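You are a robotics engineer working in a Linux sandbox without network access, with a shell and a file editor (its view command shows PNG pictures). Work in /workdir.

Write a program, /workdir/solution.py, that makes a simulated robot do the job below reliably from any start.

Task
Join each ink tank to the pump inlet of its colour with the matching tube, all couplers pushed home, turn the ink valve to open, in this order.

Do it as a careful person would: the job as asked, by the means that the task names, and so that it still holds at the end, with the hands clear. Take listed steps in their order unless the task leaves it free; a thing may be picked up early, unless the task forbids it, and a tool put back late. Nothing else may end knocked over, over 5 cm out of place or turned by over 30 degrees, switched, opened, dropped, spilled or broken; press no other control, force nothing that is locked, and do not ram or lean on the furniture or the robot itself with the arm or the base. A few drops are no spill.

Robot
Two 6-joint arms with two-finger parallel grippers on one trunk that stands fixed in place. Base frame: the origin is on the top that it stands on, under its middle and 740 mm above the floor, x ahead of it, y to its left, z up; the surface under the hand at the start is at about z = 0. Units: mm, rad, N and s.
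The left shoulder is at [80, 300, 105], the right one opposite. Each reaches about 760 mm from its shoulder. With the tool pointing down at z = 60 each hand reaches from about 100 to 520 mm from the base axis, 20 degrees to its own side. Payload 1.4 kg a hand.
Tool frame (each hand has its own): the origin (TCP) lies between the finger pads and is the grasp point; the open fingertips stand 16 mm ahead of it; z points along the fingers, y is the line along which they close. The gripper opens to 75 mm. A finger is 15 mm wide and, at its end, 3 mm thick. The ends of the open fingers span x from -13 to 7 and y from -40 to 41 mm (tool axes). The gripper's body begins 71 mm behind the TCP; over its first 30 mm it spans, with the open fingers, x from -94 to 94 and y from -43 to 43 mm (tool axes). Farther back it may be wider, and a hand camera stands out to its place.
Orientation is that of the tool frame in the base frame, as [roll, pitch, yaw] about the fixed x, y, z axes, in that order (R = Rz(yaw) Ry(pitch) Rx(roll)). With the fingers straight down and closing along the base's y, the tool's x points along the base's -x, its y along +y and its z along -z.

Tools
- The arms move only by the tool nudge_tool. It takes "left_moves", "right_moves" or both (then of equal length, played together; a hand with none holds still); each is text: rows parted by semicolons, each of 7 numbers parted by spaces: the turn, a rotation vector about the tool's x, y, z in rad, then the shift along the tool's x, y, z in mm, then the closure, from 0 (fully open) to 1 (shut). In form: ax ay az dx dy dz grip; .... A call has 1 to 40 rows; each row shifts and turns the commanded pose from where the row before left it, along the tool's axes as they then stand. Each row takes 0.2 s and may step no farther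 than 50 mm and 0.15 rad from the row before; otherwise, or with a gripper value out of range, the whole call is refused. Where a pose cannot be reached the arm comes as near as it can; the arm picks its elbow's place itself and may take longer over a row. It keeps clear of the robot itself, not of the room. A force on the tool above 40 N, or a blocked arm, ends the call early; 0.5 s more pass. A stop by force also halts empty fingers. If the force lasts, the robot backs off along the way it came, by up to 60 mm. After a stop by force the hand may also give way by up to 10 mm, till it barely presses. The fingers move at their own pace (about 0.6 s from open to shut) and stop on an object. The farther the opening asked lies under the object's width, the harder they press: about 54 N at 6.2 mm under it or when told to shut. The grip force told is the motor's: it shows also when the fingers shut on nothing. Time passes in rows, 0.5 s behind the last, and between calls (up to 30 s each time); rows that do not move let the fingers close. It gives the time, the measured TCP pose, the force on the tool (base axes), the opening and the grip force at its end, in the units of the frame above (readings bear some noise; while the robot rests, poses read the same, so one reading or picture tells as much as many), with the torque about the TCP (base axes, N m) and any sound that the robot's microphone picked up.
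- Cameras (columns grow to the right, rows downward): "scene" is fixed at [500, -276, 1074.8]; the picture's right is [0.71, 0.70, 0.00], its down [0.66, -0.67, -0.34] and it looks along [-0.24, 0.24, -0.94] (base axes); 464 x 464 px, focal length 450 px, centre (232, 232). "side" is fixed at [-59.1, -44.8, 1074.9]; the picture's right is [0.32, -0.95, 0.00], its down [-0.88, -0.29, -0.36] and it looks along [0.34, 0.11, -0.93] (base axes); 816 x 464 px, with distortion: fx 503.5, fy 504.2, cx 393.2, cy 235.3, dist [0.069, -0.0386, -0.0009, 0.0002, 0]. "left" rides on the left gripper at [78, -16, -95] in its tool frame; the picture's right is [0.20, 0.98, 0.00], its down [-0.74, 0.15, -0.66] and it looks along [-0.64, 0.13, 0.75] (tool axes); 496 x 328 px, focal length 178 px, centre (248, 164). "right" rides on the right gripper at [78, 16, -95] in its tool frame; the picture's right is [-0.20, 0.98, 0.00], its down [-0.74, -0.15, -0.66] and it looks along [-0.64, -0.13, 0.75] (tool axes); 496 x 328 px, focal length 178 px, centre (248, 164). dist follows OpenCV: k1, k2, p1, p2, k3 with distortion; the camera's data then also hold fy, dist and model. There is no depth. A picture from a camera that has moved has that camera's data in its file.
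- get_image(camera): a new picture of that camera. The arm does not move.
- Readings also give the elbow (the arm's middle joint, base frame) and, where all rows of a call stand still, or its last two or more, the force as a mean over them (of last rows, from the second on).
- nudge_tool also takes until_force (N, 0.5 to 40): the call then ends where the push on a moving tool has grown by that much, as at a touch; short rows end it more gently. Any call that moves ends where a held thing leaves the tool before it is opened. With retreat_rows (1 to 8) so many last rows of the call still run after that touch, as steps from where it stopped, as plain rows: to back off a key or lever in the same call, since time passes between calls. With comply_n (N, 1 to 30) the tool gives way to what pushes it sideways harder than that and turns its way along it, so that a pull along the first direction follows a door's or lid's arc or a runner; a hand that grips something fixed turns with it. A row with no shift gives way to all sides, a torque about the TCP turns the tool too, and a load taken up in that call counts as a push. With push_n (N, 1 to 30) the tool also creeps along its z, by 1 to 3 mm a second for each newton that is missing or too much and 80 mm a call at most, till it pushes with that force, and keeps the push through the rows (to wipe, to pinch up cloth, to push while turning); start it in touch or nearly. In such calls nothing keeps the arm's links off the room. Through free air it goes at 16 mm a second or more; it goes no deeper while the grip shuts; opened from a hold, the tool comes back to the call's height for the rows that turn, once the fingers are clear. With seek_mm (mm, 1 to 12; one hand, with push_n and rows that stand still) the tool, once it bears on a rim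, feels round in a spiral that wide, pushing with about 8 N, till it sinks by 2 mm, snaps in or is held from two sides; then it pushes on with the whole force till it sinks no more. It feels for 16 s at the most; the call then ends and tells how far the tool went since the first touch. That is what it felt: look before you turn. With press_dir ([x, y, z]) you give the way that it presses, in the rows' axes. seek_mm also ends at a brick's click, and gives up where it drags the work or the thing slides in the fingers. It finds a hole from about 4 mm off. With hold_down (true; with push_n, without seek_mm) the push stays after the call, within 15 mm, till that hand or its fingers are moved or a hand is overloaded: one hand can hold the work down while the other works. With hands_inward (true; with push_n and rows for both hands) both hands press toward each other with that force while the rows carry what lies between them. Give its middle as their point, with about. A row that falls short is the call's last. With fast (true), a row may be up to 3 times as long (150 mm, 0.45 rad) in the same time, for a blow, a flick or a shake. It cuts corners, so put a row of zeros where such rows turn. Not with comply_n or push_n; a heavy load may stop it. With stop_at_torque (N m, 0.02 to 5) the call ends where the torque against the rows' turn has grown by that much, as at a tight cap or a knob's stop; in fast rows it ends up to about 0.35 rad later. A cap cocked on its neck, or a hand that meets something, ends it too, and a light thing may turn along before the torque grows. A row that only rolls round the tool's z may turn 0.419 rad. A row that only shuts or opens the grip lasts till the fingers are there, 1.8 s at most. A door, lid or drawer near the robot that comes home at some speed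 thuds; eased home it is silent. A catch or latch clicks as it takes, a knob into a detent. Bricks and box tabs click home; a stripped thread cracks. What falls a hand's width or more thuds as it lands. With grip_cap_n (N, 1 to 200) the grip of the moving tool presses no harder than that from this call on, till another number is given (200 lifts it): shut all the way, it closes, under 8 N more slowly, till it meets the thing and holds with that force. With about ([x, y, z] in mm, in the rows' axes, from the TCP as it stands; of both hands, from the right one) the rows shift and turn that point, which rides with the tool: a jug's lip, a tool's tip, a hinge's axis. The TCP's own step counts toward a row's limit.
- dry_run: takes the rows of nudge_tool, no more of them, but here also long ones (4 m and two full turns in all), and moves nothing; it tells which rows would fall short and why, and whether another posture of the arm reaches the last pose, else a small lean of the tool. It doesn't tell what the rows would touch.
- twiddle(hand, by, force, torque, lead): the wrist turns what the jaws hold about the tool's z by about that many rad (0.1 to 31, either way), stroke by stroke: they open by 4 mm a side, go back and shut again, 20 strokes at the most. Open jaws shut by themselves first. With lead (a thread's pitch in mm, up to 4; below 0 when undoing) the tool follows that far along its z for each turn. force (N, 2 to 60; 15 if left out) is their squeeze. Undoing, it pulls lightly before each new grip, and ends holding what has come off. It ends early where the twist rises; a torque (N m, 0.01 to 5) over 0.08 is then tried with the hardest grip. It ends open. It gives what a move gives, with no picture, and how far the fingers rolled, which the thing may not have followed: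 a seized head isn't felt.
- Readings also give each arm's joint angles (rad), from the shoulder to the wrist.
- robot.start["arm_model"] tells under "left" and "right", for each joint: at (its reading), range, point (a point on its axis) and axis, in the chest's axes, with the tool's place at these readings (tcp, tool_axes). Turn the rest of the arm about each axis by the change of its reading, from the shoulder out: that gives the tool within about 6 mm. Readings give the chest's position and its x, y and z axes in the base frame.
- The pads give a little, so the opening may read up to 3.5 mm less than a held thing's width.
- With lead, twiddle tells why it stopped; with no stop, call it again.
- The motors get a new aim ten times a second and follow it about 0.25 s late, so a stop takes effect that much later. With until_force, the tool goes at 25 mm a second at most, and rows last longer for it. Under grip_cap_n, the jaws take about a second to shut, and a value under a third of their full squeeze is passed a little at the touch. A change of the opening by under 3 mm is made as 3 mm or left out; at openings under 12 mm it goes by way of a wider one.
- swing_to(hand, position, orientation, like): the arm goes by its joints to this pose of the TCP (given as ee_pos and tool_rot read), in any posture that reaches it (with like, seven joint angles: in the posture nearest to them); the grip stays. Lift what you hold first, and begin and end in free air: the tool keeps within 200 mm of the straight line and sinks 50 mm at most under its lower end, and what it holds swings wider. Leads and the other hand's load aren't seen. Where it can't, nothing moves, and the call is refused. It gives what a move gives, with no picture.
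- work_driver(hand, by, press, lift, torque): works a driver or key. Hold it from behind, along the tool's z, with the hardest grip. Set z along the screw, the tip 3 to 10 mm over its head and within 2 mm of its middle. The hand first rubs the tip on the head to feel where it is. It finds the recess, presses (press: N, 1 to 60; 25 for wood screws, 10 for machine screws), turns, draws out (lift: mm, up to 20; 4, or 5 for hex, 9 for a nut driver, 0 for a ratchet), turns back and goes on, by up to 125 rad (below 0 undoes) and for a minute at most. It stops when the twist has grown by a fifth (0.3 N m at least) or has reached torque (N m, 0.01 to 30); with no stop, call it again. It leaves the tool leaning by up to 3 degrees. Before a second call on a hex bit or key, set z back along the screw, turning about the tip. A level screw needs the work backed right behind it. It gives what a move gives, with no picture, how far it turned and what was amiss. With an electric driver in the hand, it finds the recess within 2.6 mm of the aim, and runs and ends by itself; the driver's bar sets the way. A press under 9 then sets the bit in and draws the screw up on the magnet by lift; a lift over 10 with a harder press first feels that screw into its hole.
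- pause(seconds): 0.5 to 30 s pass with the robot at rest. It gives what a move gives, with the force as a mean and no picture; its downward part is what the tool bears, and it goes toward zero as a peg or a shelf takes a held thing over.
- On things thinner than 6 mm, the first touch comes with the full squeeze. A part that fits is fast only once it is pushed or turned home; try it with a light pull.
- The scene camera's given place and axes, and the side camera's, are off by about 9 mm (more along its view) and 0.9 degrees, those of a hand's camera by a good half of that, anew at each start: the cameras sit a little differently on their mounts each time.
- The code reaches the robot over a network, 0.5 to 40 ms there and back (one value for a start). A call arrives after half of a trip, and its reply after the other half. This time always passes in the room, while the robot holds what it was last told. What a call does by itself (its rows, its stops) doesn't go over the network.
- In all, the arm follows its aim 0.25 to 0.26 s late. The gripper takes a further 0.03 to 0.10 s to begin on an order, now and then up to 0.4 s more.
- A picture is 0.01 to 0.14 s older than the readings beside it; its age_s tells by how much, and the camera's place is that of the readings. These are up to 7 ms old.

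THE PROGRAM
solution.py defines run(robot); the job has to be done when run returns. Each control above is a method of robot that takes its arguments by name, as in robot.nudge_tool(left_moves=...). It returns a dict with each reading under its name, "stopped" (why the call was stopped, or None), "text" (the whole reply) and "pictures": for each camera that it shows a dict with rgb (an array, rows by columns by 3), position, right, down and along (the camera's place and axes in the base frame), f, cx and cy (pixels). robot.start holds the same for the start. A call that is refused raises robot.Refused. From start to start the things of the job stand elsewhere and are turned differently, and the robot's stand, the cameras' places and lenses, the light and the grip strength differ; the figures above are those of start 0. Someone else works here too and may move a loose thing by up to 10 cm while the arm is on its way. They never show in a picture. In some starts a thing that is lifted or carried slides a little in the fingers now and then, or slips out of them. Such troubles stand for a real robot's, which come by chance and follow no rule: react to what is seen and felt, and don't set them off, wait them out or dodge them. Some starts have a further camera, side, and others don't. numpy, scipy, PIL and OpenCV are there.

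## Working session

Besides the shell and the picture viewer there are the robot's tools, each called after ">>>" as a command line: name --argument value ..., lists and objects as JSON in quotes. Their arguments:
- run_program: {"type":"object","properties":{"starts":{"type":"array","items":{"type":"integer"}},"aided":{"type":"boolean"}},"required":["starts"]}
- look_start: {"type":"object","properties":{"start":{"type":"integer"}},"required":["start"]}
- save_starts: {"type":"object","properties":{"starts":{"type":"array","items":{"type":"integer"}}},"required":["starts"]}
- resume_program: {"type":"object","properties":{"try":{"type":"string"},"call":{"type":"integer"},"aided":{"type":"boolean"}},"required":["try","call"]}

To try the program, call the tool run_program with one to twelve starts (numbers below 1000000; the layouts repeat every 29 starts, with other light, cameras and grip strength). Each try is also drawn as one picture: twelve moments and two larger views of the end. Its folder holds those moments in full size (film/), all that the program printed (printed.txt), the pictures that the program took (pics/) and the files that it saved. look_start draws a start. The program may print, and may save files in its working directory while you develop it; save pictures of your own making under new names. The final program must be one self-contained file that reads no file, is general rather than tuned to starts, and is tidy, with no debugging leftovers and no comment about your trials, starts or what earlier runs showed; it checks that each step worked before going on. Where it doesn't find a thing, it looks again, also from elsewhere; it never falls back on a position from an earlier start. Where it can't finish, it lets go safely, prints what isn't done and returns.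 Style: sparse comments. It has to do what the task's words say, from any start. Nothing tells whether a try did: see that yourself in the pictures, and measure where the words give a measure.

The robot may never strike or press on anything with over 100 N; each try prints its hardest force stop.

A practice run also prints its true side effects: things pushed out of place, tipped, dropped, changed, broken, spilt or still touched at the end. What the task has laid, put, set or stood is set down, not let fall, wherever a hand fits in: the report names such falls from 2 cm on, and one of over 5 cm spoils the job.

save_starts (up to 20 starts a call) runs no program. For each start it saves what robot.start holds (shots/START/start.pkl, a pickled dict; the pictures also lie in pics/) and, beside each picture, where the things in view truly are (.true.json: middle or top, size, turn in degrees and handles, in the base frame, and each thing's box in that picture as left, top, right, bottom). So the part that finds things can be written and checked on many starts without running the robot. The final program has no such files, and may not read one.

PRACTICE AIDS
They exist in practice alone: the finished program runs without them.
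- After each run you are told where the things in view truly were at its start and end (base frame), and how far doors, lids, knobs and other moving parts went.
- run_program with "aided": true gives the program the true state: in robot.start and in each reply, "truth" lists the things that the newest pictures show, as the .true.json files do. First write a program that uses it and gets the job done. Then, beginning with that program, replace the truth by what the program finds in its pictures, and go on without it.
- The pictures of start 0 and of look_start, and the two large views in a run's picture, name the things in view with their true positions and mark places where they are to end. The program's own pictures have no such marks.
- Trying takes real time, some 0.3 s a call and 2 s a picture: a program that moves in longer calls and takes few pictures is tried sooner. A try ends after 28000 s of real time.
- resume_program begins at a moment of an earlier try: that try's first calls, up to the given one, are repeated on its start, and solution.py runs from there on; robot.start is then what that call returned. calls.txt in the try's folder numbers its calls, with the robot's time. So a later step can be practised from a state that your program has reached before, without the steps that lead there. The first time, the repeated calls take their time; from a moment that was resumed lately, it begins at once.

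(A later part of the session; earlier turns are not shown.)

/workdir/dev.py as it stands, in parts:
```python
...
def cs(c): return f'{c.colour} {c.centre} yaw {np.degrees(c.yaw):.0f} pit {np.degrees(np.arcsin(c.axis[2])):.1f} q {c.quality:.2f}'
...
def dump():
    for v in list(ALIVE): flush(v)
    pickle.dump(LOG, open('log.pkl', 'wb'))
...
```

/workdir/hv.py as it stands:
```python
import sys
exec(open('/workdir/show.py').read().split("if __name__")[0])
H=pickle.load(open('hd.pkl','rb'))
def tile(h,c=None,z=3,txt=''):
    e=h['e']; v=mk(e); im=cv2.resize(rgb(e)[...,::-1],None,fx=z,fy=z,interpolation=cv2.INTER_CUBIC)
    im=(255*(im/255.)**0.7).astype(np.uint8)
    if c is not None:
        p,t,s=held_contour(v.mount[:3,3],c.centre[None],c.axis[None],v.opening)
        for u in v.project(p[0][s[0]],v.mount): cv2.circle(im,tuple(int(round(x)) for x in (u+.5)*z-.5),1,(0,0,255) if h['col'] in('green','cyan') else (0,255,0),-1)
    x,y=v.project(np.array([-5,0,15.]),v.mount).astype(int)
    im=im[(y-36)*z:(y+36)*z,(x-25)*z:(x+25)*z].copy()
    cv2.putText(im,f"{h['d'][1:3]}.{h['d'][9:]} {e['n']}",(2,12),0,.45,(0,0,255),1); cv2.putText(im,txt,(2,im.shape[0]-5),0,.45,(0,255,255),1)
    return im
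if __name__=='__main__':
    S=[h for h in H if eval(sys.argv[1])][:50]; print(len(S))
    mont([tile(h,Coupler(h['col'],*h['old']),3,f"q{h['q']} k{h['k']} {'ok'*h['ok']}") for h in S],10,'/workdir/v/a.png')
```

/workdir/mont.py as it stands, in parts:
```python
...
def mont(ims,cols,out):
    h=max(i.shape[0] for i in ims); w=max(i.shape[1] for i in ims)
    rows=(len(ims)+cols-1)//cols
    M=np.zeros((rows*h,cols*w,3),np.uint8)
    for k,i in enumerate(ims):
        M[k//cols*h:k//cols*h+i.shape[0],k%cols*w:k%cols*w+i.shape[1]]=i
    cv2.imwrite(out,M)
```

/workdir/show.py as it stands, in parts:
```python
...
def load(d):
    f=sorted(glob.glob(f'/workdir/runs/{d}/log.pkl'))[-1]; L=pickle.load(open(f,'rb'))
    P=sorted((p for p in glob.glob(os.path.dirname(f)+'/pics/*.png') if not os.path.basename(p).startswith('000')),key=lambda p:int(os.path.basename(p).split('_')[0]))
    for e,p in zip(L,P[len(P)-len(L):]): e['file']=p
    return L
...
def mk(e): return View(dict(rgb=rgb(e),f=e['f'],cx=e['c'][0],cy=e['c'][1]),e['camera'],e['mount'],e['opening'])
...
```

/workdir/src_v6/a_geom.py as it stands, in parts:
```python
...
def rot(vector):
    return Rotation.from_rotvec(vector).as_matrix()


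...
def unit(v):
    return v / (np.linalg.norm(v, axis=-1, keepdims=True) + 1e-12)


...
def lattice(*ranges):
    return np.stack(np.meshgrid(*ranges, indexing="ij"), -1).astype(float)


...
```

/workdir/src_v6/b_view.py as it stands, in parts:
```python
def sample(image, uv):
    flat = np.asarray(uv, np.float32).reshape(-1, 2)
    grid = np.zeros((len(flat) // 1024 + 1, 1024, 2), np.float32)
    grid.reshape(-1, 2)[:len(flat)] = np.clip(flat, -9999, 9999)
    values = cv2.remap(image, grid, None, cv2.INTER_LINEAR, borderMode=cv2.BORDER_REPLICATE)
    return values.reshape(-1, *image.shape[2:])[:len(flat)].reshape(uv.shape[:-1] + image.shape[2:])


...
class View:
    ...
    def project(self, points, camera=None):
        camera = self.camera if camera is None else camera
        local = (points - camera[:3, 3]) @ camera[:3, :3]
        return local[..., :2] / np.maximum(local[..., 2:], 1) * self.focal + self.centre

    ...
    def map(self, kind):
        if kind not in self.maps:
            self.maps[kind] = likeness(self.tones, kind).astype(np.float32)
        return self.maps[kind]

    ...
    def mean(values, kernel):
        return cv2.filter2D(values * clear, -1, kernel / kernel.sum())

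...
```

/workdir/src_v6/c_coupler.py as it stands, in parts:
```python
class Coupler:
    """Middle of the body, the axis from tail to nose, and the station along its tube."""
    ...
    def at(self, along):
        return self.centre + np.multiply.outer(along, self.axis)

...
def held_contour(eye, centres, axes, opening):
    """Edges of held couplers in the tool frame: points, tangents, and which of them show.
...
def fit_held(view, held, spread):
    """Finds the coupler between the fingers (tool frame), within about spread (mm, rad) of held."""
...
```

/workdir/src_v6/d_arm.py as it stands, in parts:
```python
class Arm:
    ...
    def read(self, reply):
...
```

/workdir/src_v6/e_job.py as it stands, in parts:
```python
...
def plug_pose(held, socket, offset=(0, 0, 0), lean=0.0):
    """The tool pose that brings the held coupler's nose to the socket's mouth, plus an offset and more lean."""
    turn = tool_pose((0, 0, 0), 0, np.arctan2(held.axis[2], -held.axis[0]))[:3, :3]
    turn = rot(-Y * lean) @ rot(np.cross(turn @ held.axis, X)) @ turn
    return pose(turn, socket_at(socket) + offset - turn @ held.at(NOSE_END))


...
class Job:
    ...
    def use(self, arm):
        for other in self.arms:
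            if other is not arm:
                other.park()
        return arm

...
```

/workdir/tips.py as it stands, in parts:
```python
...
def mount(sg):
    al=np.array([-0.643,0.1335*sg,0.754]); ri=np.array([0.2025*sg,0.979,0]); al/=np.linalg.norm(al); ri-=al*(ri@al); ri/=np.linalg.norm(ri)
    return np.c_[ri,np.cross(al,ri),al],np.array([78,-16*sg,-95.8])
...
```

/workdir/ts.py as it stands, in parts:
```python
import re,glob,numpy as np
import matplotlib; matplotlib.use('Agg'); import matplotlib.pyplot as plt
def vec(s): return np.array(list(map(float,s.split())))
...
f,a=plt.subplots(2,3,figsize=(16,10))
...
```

View /workdir/v/a.png

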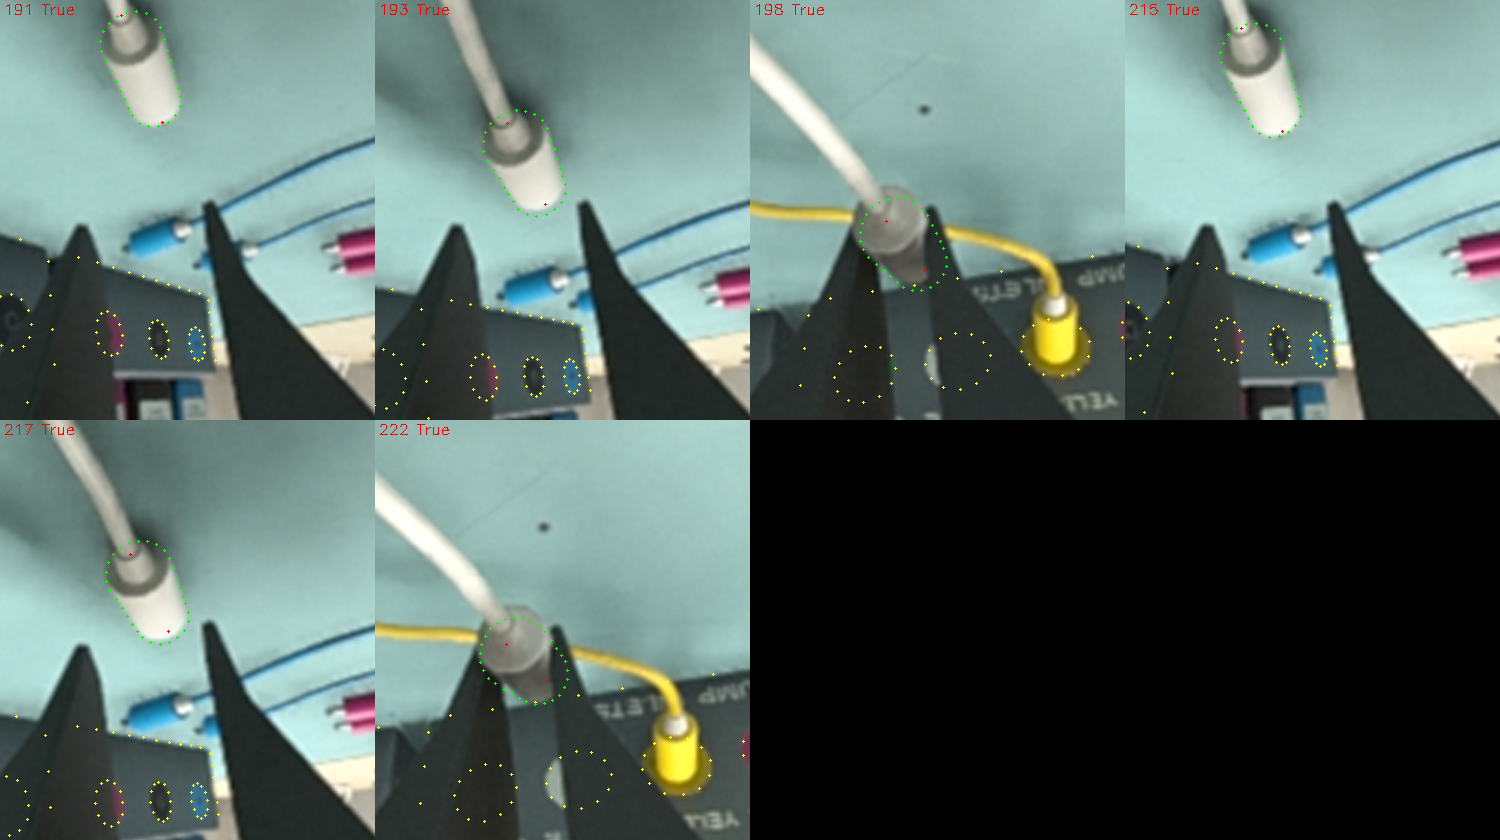

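```bash
cd /workdir; cat > sp.py <<'EOF'
import cv2,numpy as np
def scatter(pts,title,xl,yl,size=480):
    im=np.full((size,size,3),255,np.uint8)
    f=lambda x,y:(int((x-xl[0])/(xl[1]-xl[0])*size),int(size-(y-yl[0])/(yl[1]-yl[0])*size))
    for x in range(int(xl[0]),int(xl[1])+1,max(1,int((xl[1]-xl[0])/8))): cv2.line(im,f(x,yl[0]),f(x,yl[1]),(225,)*3); cv2.putText(im,str(x),(f(x,0)[0],size-4),0,.4,(0,0,0))
    for y in range(int(yl[0]),int(yl[1])+1,max(1,int((yl[1]-yl[0])/8))): cv2.line(im,f(xl[0],y),f(xl[1],y),(225,)*3); cv2.putText(im,str(y),(2,f(0,y)[1]),0,.4,(0,0,0))
    for x,y,c,fill in pts: cv2.circle(im,f(np.clip(x,*xl),np.clip(y,*yl)),3,c,-1 if fill else 1)
    cv2.putText(im,title,(30,16),0,.55,(255,0,0)); cv2.rectangle(im,(0,0),(size-1,size-1),(0,0,0)); return im
EOF
python3 - <<'EOF'
s=open('/workdir/ts.py').read().replace("import matplotlib; matplotlib.use('Agg'); import matplotlib.pyplot as plt","from sp import *; from mont import mont").split('f,a=plt')[0]
s+='''
col=lambda r:(0,170,0) if r['ok'] else (0,0,255) if r['driven'] else (0,0,0)
P=lambda f:[(*f(r),col(r),r['k']==0) for r in R]
mont([scatter(P(lambda r:(r['seen'][0],np.hypot(*r['seen'][1:]))),'depth vs radius',(-4,12),(0,8)),scatter(P(lambda r:r['seen'][1:]),'seen yz',(-8,8),(-8,8)),
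scatter(P(lambda r:(r['seen'][0],r['p11'][0]-r['p5'][0])),'depth vs p11-p5',(-4,12),(0,8)),scatter(P(lambda r:r['t'][1:]),'touch yz',(-8,8),(-8,8)),
scatter(P(lambda r:(r['seen'][0],r['p5'][0]-r['t'][0])),'depth vs p5-t',(-4,12),(0,8)),scatter(P(lambda r:(r['p5']-r['t'])[1:]),'p5-t yz',(-8,8),(-8,8))],3,'v/a.png')
print(len(R),sum(r['ok'] for r in R),sum(r['driven'] and not r['ok'] for r in R))
'''
open('/workdir/ts.py','w').write(s)
EOF
python3 ts.py
```

```text
292 178 18
```

View /workdir/v/a.png

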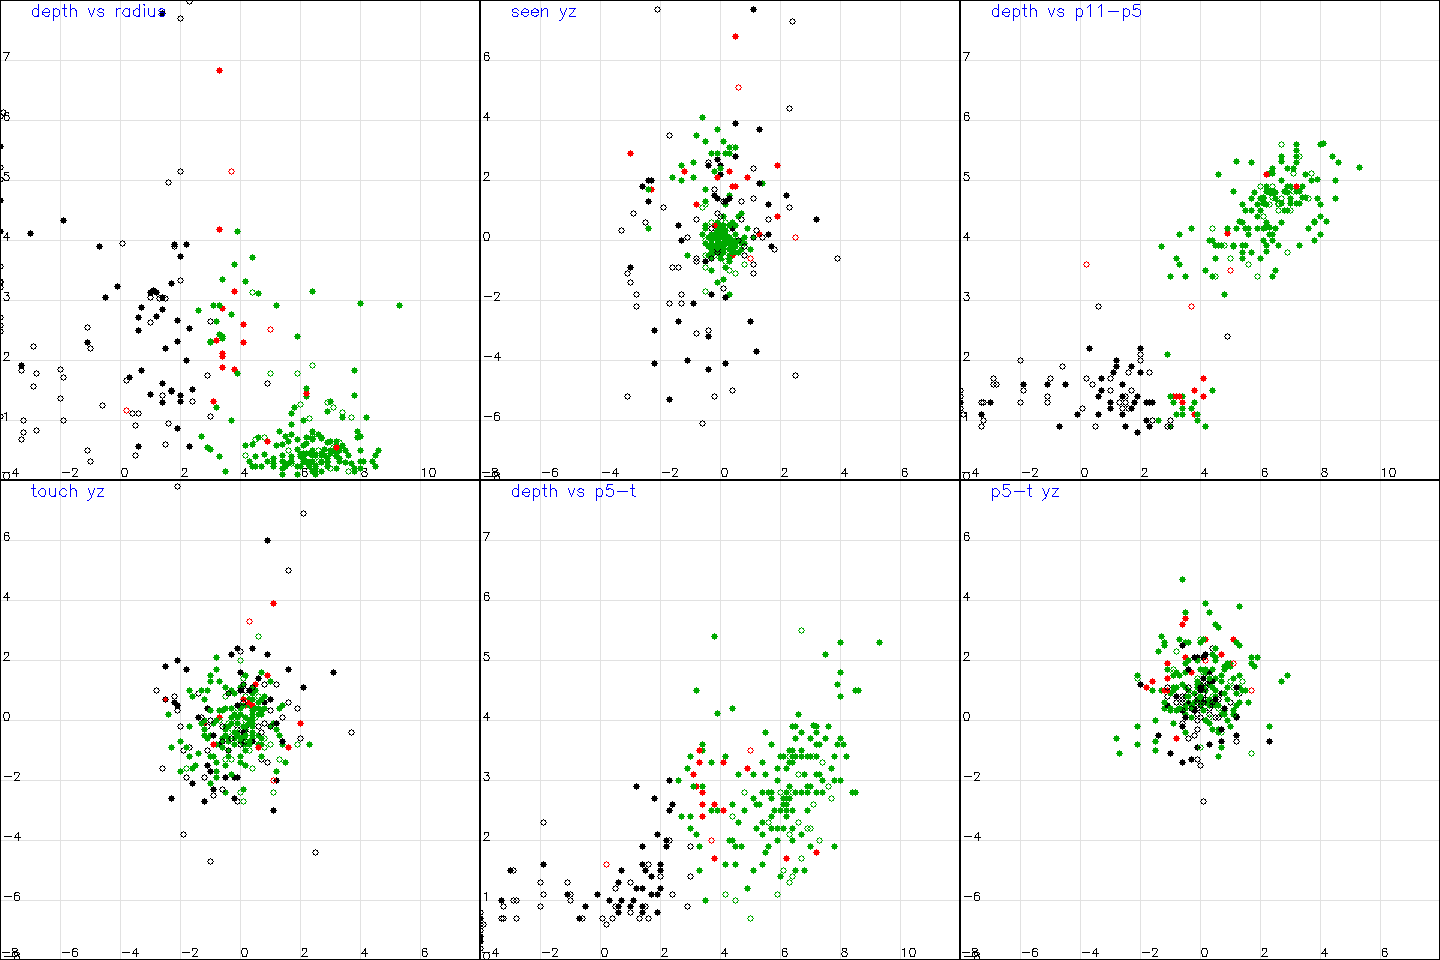

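```bash
cd /workdir; cat > hw.py <<'EOF'
import sys,time
sys.argv=sys.argv[:1]+['False']
exec(open('/workdir/hv.py').read().split("if __name__=='__main__':\n    S=")[0])
def search(view,held):
    eye, smooth = view.mount[:3, 3], cv2.GaussianBlur(view.rgb, (0, 0), 0.7)
    up=np.cross(Y,held.axis); out=[]
    steps=lattice(np.arange(-12,12.1,3),(-1,0,1),np.arange(-10,10.1,1)).reshape(-1,3)
    for turn in np.arange(-1.0,0.41,0.05):
        axis=rot(Y*turn)@held.axis
        centres=held.at(-7)*[1,0,1]+7*axis+steps@np.array([axis,Y,np.cross(Y,axis)]); axes=np.tile(axis,(len(steps),1))
        points,tangents,shown=held_contour(eye,centres,axes,view.opening)
        uv=view.project(points,view.mount); t=unit(view.project(points+0.1*tangents,view.mount)-uv); n=t[...,::-1]*[1,-1]
        def con(d):
            a,b=sample(smooth,uv+d),sample(smooth,uv-d); c=np.linalg.norm(a-b,axis=-1)/((a+b).mean(-1)+30); return c/(c+0.12)
        s=con(n)-con(t)
        out.append((turn,centres,axis,s,shown,steps))
    return out
if __name__=='__main__':
    h=[h for h in H if h['d']=='030_start4' and h['e']['n']==598][0]
    c=Coupler(h['col'],*h['prior']); print(cs(Coupler('x',c.centre,rot(Y*0.2)@c.axis)),cs(c))
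    t=time.time(); o=search(mk(h['e']),c); print(time.time()-t)
    for turn,centres,axis,s,shown,steps in o:
        a=s[:,:33].mean(1); b=(s*shown)[:,33:].sum(1)/(shown[:,33:].sum(1)+1); k=(a+0.5*b).argmax(); print('%.2f %.2f %.2f'%(turn,a[k],b[k]),shown[k,33:].sum(),steps[k])
EOF
python3 hw.py
```

```text
x [-4.9 -0.  15. ] yaw 180 pit 53.5 q 0.00 magenta [-4.9 -0.  15. ] yaw 180 pit 42.0 q 0.00
0.24246430397033691
-1.00 0.10 0.27 7 [12. -1.  1.]
-0.95 0.13 0.18 7 [ 6.  0. -4.]
-0.90 0.18 0.14 7 [ 3.  0. -7.]
-0.85 0.21 0.13 7 [ 3.  0. -7.]
-0.80 0.25 0.12 7 [ 6. -1. -1.]
-0.75 0.29 0.11 7 [  0.   1. -10.]
-0.70 0.32 0.11 7 [ 3.  0. -5.]
-0.65 0.35 0.10 7 [ 3.  0. -4.]
-0.60 0.32 0.10 7 [ -3.   1. -10.]
-0.55 0.35 0.09 7 [ 3.  0. -3.]
-0.50 0.36 0.06 7 [-3.  1. -7.]
-0.45 0.35 0.02 7 [-3.  1. -6.]
-0.40 0.35 0.13 7 [ 6. -1.  1.]
-0.35 0.37 0.17 7 [ 6. -1.  1.]
-0.30 0.39 0.17 6 [ 0.  0. -2.]
-0.25 0.40 0.15 6 [ 0.  0. -2.]
-0.20 0.38 0.15 5 [-6.  1. -4.]
-0.15 0.39 0.15 5 [ 0.  0. -1.]
-0.10 0.35 0.16 5 [ 6. -1.  1.]
-0.05 0.36 0.14 4 [-3.  0. -1.]
0.00 0.36 0.09 4 [0. 0. 0.]
0.05 0.31 0.08 2 [0. 0. 0.]
0.10 0.35 -0.08 2 [0. 0. 1.]
0.15 0.34 0.00 2 [ 6. -1.  2.]
0.20 0.32 0.00 0 [ 6. -1.  2.]
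0.25 0.24 0.14 1 [ 3. -1.  1.]
0.30 0.27 0.03 2 [3. 0. 2.]
0.35 0.27 -0.00 5 [ 6. -1.  2.]
0.40 0.25 0.02 6 [0. 0. 3.]
```

```bash
cd /workdir; cat > h2.py <<'EOF'
import sys
exec(open('/workdir/hv.py').read().split("if __name__=='__main__':\n    S=")[0])
S=[h for h in H if (h['d'][1:3]+'.'+h['d'][9:],h['e']['n']) in [('29.1',424),('30.10',124),('30.10',504),('30.10',1093),('30.2',701),('30.4',203),('30.8',438)]]
S+= [h for h in H if h['col']=='green' and h['ok'] and h['e']['arm']=='right' and h['prior'][1][2]>0.64][:3]
T=[]
for h in S: T.append(tile(h,Coupler(h['col'],*h['old']),6,f"q{h['q']} {'ok'*h['ok']}")[90:340,20:280])
for h in S: T.append(tile(h,Coupler(h['col'],*h['prior']),6,f"q{h['q']} {'ok'*h['ok']}")[90:340,20:280])
mont(T,5,'/workdir/v/a.png')
EOF
python3 h2.py
```

```text
(no output)
```

View /workdir/v/a.png

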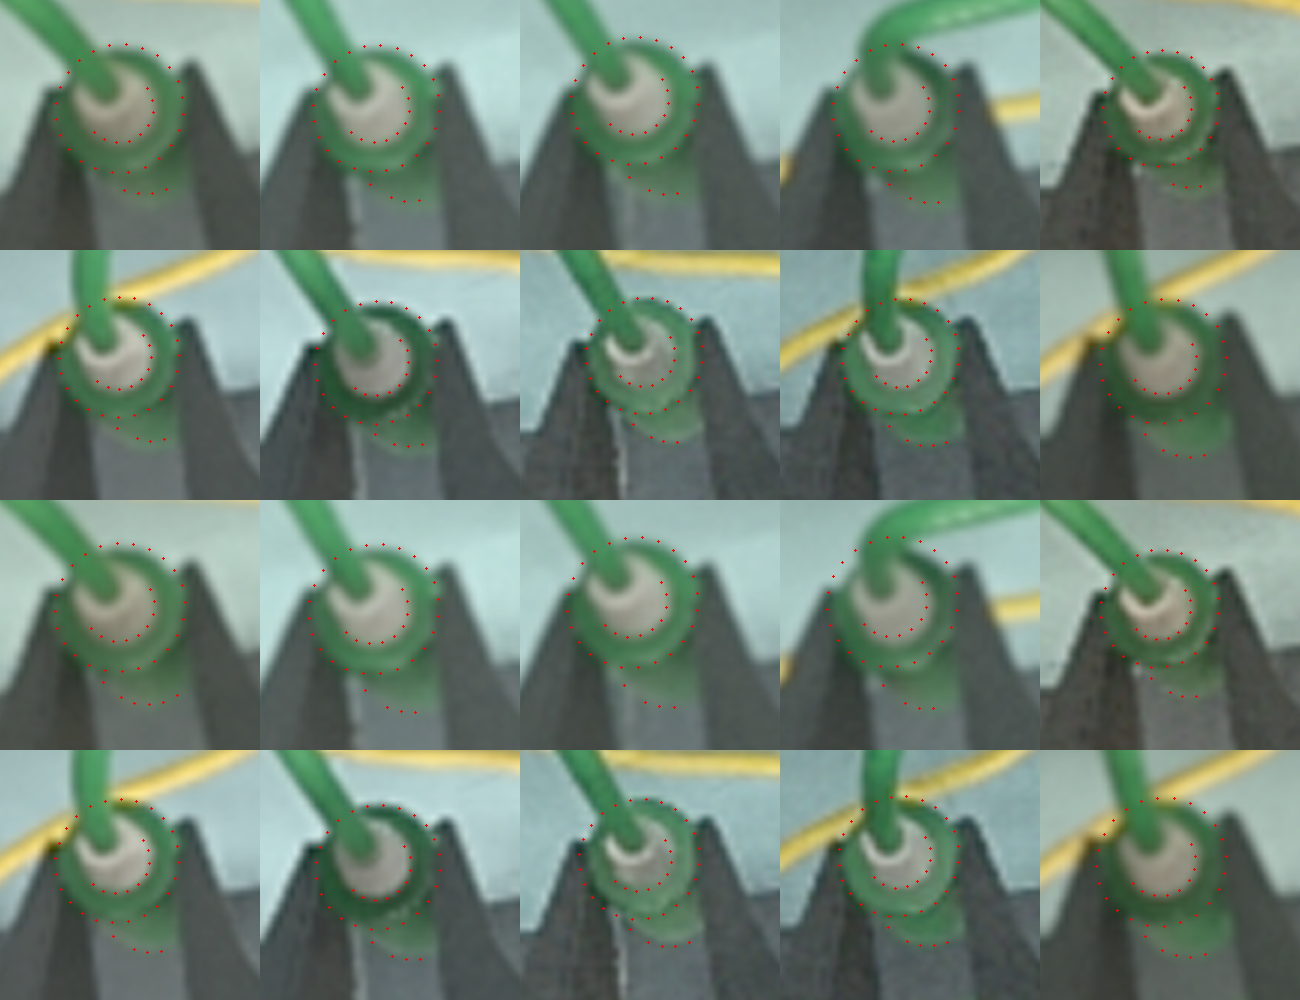

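```bash
cd /workdir; cat > h3.py <<'EOF'
import sys,time
exec(open('/workdir/hv.py').read().split("if __name__=='__main__':\n    S=")[0])
G=[h for h in H if h['k']==0 and h['ok'] and h['seen'] is not None and h['seen'][0]>4.4 and h['q']>0.45]
for h in H: h['view']=None
def view(h):
    v=mk(h['e']); return v
def errs(fits):
    E=[]
    for h,f in zip(G,fits):
        old=Coupler(h['col'],*h['old']); R=plug_pose(old,0,(0,0,0),0.02)[:3,:3]
        E.append(h['seen']+R@(f.at(25)-old.at(25)))
    return np.array(E)
def report(name,fits):
    E=errs(fits); np.set_printoptions(precision=2)
    print(name,len(E),'mean',E.mean(0),'std',E.std(0),'mad',1.48*np.median(abs(E-np.median(E,0)),0),'max z',np.sort(abs(E[:,2]-E[:,2].mean()))[-4:])
if __name__=='__main__':
    for rest in (0,1):
        G0=G; G=[h for h in G0 if h['rest']==rest]
        report('old',[Coupler(h['col'],*h['old']) for h in G]); report('prior',[Coupler(h['col'],*h['prior']) for h in G])
        for sp in ((2.5,0.04),(2.5,0.02),(2.5,0.01),(1.5,0.02)):
            report(str(sp),[fit_held(view(h),Coupler(h['col'],*h['prior']),sp) for h in G])
        G=G0
EOF
python3 h3.py
```

```text
old 111 mean [6.53 0.06 0.04] std [0.94 0.4  0.67] mad [0.89 0.3  0.44] max z [1.84 2.36 2.86 3.06]
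prior 111 mean [ 4.82 -0.04  0.24] std [1.27 0.36 0.64] mad [1.21 0.15 0.58] max z [1.44 1.48 1.88 2.06]
(2.5, 0.04) 111 mean [6.52 0.04 0.03] std [0.95 0.38 0.65] mad [0.96 0.31 0.39] max z [1.88 2.37 2.5  2.86]
(2.5, 0.02) 111 mean [ 6.56  0.05 -0.09] std [0.92 0.38 0.43] mad [0.94 0.31 0.4 ] max z [1.   1.05 1.16 1.7 ]
(2.5, 0.01) 111 mean [ 6.48  0.06 -0.18] std [0.92 0.4  0.44] mad [1.03 0.32 0.39] max z [0.96 1.09 1.15 1.8 ]
(1.5, 0.02) 111 mean [5.94 0.04 0.02] std [0.97 0.38 0.44] mad [1.   0.3  0.36] max z [1.06 1.12 1.35 1.69]
old 13 mean [6.22 0.17 0.  ] std [0.8  0.38 0.52] mad [0.74 0.3  0.44] max z [0.5 0.6 0.6 1.4]
prior 13 mean [ 3.14 -0.02 -0.13] std [2.27 0.24 0.66] mad [2.27 0.15 0.42] max z [0.41 0.62 1.26 1.72]
(2.5, 0.04) 13 mean [6.21 0.15 0.01] std [0.83 0.35 0.53] mad [0.57 0.26 0.41] max z [0.52 0.61 0.67 1.41]
(2.5, 0.02) 13 mean [6.23 0.18 0.06] std [0.71 0.36 0.32] mad [0.61 0.29 0.22] max z [0.3  0.45 0.59 0.72]
(2.5, 0.01) 13 mean [ 6.3   0.19 -0.19] std [0.9  0.39 0.84] mad [1.08 0.37 0.28] max z [0.54 0.68 0.74 2.56]
(1.5, 0.02) 13 mean [4.77 0.03 0.07] std [2.02 0.4  1.01] mad [1.43 0.28 0.45] max z [0.57 0.65 1.36 3.11]
```

```bash
cd /workdir; cat > h4.py <<'EOF'
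import sys,time
exec(open('/workdir/hv.py').read().split("if __name__=='__main__':\n    S=")[0])
def colour_fit(view,c):
    eye=view.mount[:3,3]; vals=[]
    for along in (-10,-5,-1.5,3,6,10):
        p,_,s=held_contour(eye,c.at(along)[None],c.axis[None],view.opening)
        k=np.zeros(48,bool); k[33:42]=s[0,33:42]
        vals.append(sample(view.map(c.colour),view.project(p[0][k],view.mount)) if k.any() else np.zeros(0))
    a,b=np.concatenate(vals[:3]),np.concatenate(vals[3:5])
    return (a.sum()+.5)/(len(a)+1)-(b.sum()+.5)/(len(b)+1)
out=[]
t=time.time()
for h in H:
    v=mk(h['e']); c=Coupler(h['col'],*h['prior']); F=[]
    for slide in (0,8):
        for turn in (0,-0.15,-0.3,-0.45,-0.6,-0.8,0.15):
            axis=rot(Y*turn)@c.axis; f=fit_held(v,Coupler(c.colour,c.at(-7)+(7+slide)*axis,axis),(2.5,0.02 if turn==0 else 0.03))
            F.append((slide,turn,f.centre,f.axis,f.quality,colour_fit(v,f)))
    out.append(F)
print((time.time()-t)/len(H)); pickle.dump(out,open('h4.pkl','wb'))
EOF
timeout 560 python3 h4.py; cat > h5.py <<'EOF'
import sys
exec(open('/workdir/hv.py').read().split("if __name__=='__main__':\n    S=")[0])
O=pickle.load(open('h4.pkl','rb')); T=[]
for h,F in zip(H,O):
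    s=[f[4]+0.3*f[5] for f in F]; k=int(np.argmax(s)); f=F[k]
    d=np.linalg.norm(f[2]+25*f[3]-F[0][2]-25*F[0][3])
    if s[k]>s[0]+0.05 and d>3: T.append((s[k]-s[0],tile(h,Coupler(h['col'],f[2],f[3]),3,f"{s[0]:.2f}>{s[k]:.2f} {f[0]} {f[1]}{'!'*h['ok']}")))
print(len(T)); T.sort(key=lambda t:t[0]); mont([t[1] for t in T[:60]],10,'/workdir/v/a.png')
EOF
python3 h5.py
```

```text
0.8672251224517822
99
```

View /workdir/v/a.png

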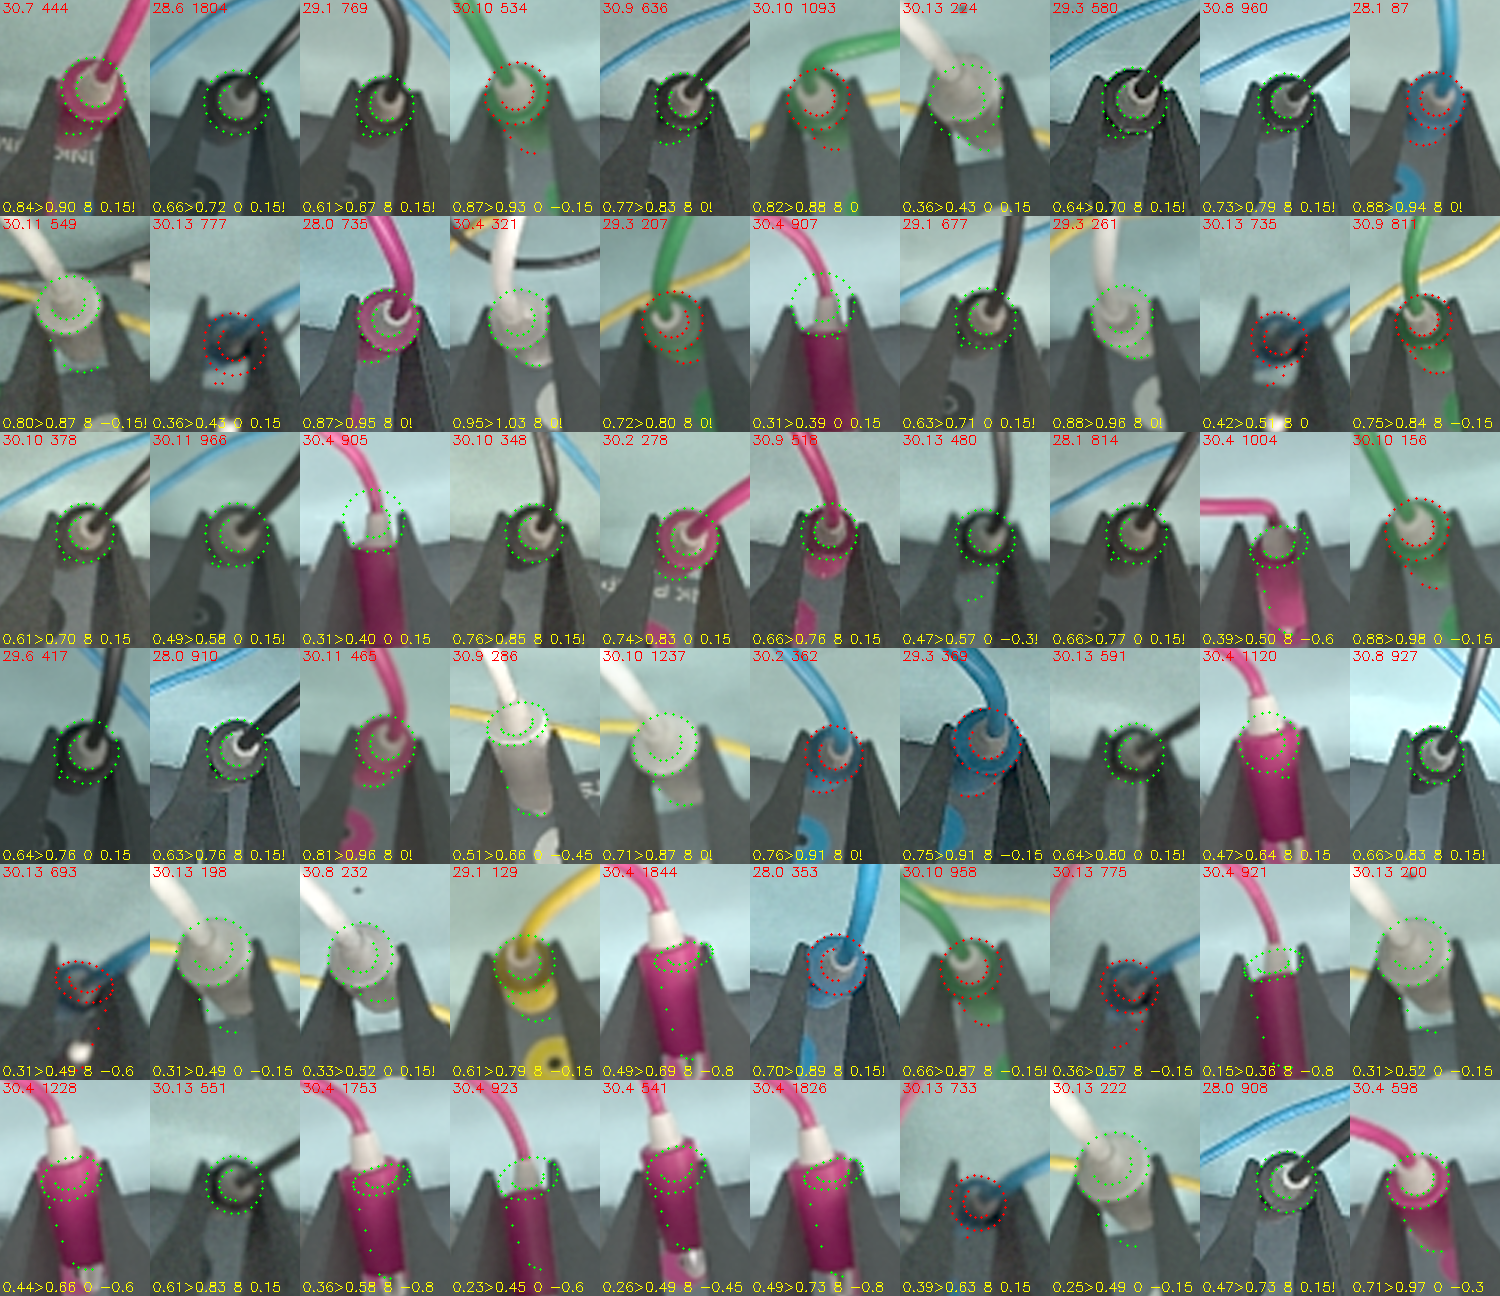

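```bash
cd /workdir; awk -F'[][]' '$2>=975 && $2<=1022' runs/030_start11/out.txt | grep -v "option" | cut -c1-130; awk -F'[][]' '$2>=228 && $2<=256' runs/030_start13/out.txt | cut -c1-130;  awk -F'[][]' '$2>=960 && $2<=990' runs/030_start13/out.txt | cut -c1-130
```

```text
[975]     push 20 [10.8  3.   0.9] [-16.6   0.    3.6   0.    0.1  -0. ] 
[976]     push 23 [15.   3.2  1.3] [-16.8   0.1   5.3  -0.    0.2  -0. ] SNAP
[977]     push 12 [14.5  2.4  1.2] [-11.9  -0.6  -0.2  -0.   -0.    0.1] SNAP
[978]     push 0 [12.3  0.7 -0.4] [-1.8 -1.4 -0.6  0.1 -0.   0.1] SNAP
[1001]   seat 0 cyan -1.0 0
[1001]   seat 1 black -1.75 0
[1001]   seat 2 magenta -1.0 0
[1001]   seat 3 black -1.0 0
[1001]   seat 4 cyan -1.5 0
[1001]   seat 5 magenta -0.5 0
[1008]   seat 6 yellow 1.0 3
[1011]   at [ 0.7  0.7  1.7  0.1 -0.5 -0.1] [-1.2, 0.4, 0.2]
[1012]   at [ 0.3  0.3  0.1  0.  -0.1 -0.1] [-1.4, 0.5, -0.1]
[1014]     push 16 [13.3  4.1  0.7] [-14.9   0.1   4.3  -0.    0.1  -0. ] 
[1015]     push 20 [14.6  5.1  0.9] [-20.8  -0.2   6.7   0.    0.1   0. ] 
[1016]     push 12 [14.1  3.9  1.9] [-14.3  -0.6   4.3  -0.    0.1   0.2] 
[1017]     push 0 [11.2  0.8  0.6] [-2.2 -0.6  1.2  0.   0.   0.1] 
[1019] TROUBLE the yellow coupler slid off its socket
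[228]    touch [0. 0.] [ 0.  -1.9] [-0.4  0.4  0.5]
[229]     push 5 [ 2.8 -0.4 -0.1] [-3.2 -0.5 -0.4 -0.   0.1 -0. ] 
[230]     push 11 [ 6.9 -1.4  0.6] [-9.8  0.1  0.4 -0.   0.  -0. ] 
[231]     seen [ 4.9  0.4 -0.5]
[232]     push 16 [ 7.9 -2.5 -0.2] [-14.6   0.6   4.4  -0.1   0.1  -0. ] 
[233]     push 20 [ 9.  -3.2  0.2] [-18.1   1.2   5.6  -0.1   0.1  -0. ] 
[234]     push 23 [ 9.6 -3.5  0.5] [-21.4   2.   11.   -0.1   0.3  -0.1] 
[235]     push 26 [10.  -3.7  0.5] [-22.6   1.1  10.2  -0.    0.3  -0. ] 
[236]     push 26 [10.7 -3.9  0.5] [-23.8   2.7  11.1  -0.1   0.2  -0.2] 
[237]     push 26 [10.9 -4.1  0.4] [-25.   -2.8   9.9   0.1   0.2   0.2] 
[238]     push 26 [12.1 -4.2  0. ] [-26.1  -0.9   8.   -0.    0.1  -0. ] 
[239]     push 28 [11.3 -4.2  0.6] [-23.9   0.4  12.1  -0.    0.5   0. ] 
[240]     push 12 [10.  -2.   0.7] [-13.9   0.5   4.4  -0.    0.1  -0. ] 
[241]     push 0 [ 7.4  0.4 -0.7] [ 1.5  1.3 -0.2 -0.1  0.1 -0. ] 
[246]   at [ 0.2  0.8  0.7  0.1 -0.1 -0.2] [-0.3, -0.5, 0.9]
[248]     push 16 [11.5 -3.   0.9] [-13.8  -0.8   4.9   0.    0.1   0. ] 
[249]     push 20 [12.4 -4.2  1. ] [-19.6   0.1   6.1  -0.    0.1  -0.1] 
[250]     push 23 [13.  -4.6  1.1] [-20.5   1.1   8.5  -0.1   0.3  -0.1] 
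[251]     push 26 [13.  -5.1  1.1] [-23.    0.8  10.2  -0.1   0.4   0. ] 
[252]     push 12 [11.9 -2.9  1.3] [-11.   -0.3   0.3  -0.    0.    0. ] 
[253]     push 0 [ 9.9 -0.9  0. ] [-0.3 -0.6 -0.7  0.   0.   0. ] 
[255] TROUBLE the white coupler slid off its socket
[964]   seat 0 cyan -0.75 0
[964]   seat 1 black -1.25 0
[964]   seat 2 magenta -0.25 0
[964]   seat 3 black -1.25 0
[964]   seat 4 cyan -1.5 0
[964]   seat 5 magenta -1.0 0
[964]   seat 6 yellow -1.25 0
[970]   seat 7 white 3.25 3
[973]   at [ 2.   0.2  0.2 -0.2  0.1 -0.2] [0.1, -0.1, 1.4]
[974]   at [-0.3  0.9 -1.9 -0.1  0.1  0.1] [0.9, 1.7, 0.5]
[976]     push 16 [10.9 -4.1  0.4] [-15.4  -2.4   6.    0.    0.1   0.1] 
[977]     push 20 [12.1 -4.8  0.7] [-18.4   1.8   7.9  -0.1   0.2  -0.1] 
[978]     push 23 [15.7 -5.2  0.8] [-16.9   1.5   5.2  -0.1   0.2  -0. ] SNAP
[979]     push 12 [15.1 -3.8  1. ] [-12.5   0.    1.3  -0.    0.1   0. ] SNAP
[980]     push 0 [13.2 -1.5 -0.3] [-0.7 -0.5  0.   0.   0.   0. ] SNAP
[982]   seat 8 green -1.25 0
[982]   seat 9 white -1.25 0
[982]   seat 10 green -0.75 0
[982]   seat 11 yellow -1.75 0
```

```bash
cd /workdir; python3 - <<'EOF'
import re,glob,numpy as np,collections
C=collections.Counter(); J=[]
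for d in sorted(glob.glob('runs/029_start*')+glob.glob('runs/030_start*')):
    L=open(d+'/out.txt').read().split('\n')
    for i,l in enumerate(L):
        if 'push 16' in l:
            B=[]
            for j in L[i:i+10]:
                if ' push ' not in j or 'push 12' in j: break
                B.append(j)
            if ' seen ' in L[i-1]:
                adv=float(re.search(r'\[\s*(\S+)',L[i-2][8:])[1])-float(re.search(r'\[\s*(\S+)',L[i-3][8:])[1])
                if adv>2.8 and 'start4' not in d:
                    k=(len(B),'SNAP' in B[-1]); C[k]+=1
                    if len(B)>4 or not k[1]: J.append((d[5:],l[:6],k,[b[b.rfind('[')+1:].split()[:3] for b in B[2:4]]))
print(sorted(C.items())); [print(j) for j in J]
EOF
python3 - <<'EOF'
import pickle,numpy as np
R=pickle.load(open('/workdir/hs.pkl','rb')); ax=lambda p:np.array([-np.cos(p),0,np.sin(p)])
print([round(float((r['b']-r['a'])@ax(r['pa'])),1) for r in R if r['rest'] and r['d']!='030_start4'])
EOF
```

```text
[((1, True), 12), ((2, True), 98), ((3, False), 1), ((3, True), 4), ((4, False), 1), ((4, True), 1), ((7, False), 1), ((7, True), 1), ((8, False), 3)]
('029_start1', '[144] ', (7, False), [['-19.1', '-0.2', '6.3'], ['-21.6', '-0.9', '8.2']])
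('030_start13', '[232] ', (8, False), [['-21.4', '2.', '11.'], ['-22.6', '1.1', '10.2']])
('030_start13', '[654] ', (7, True), [['-21.1', '0.', '9.9'], ['-22.8', '-1.3', '11.5']])
('030_start2', '[300] ', (8, False), [['-20.2', '-0.7', '6.3'], ['-22.8', '-0.2', '8.5']])
('030_start8', '[350] ', (3, False), [['-18.2', '2.', '5.5']])
('030_start8', '[365] ', (4, False), [['-17.', '0.1', '5.7'], ['-20.5', '1.', '8.8']])
('030_start9', '[798] ', (8, False), [['-17.7', '0.3', '5.6'], ['-19.6', '1.1', '5.5']])
[6.5, -0.3, 4.2, 4.7, 5.2, 4.5, 3.5, 2.5, 8.0, 3.6, -2.0, 5.5, 0.8, 0.8, 0.9, 3.0, 3.9, 3.5, 3.9, 0.2, 5.7, 2.8, 5.4, 3.5]
```

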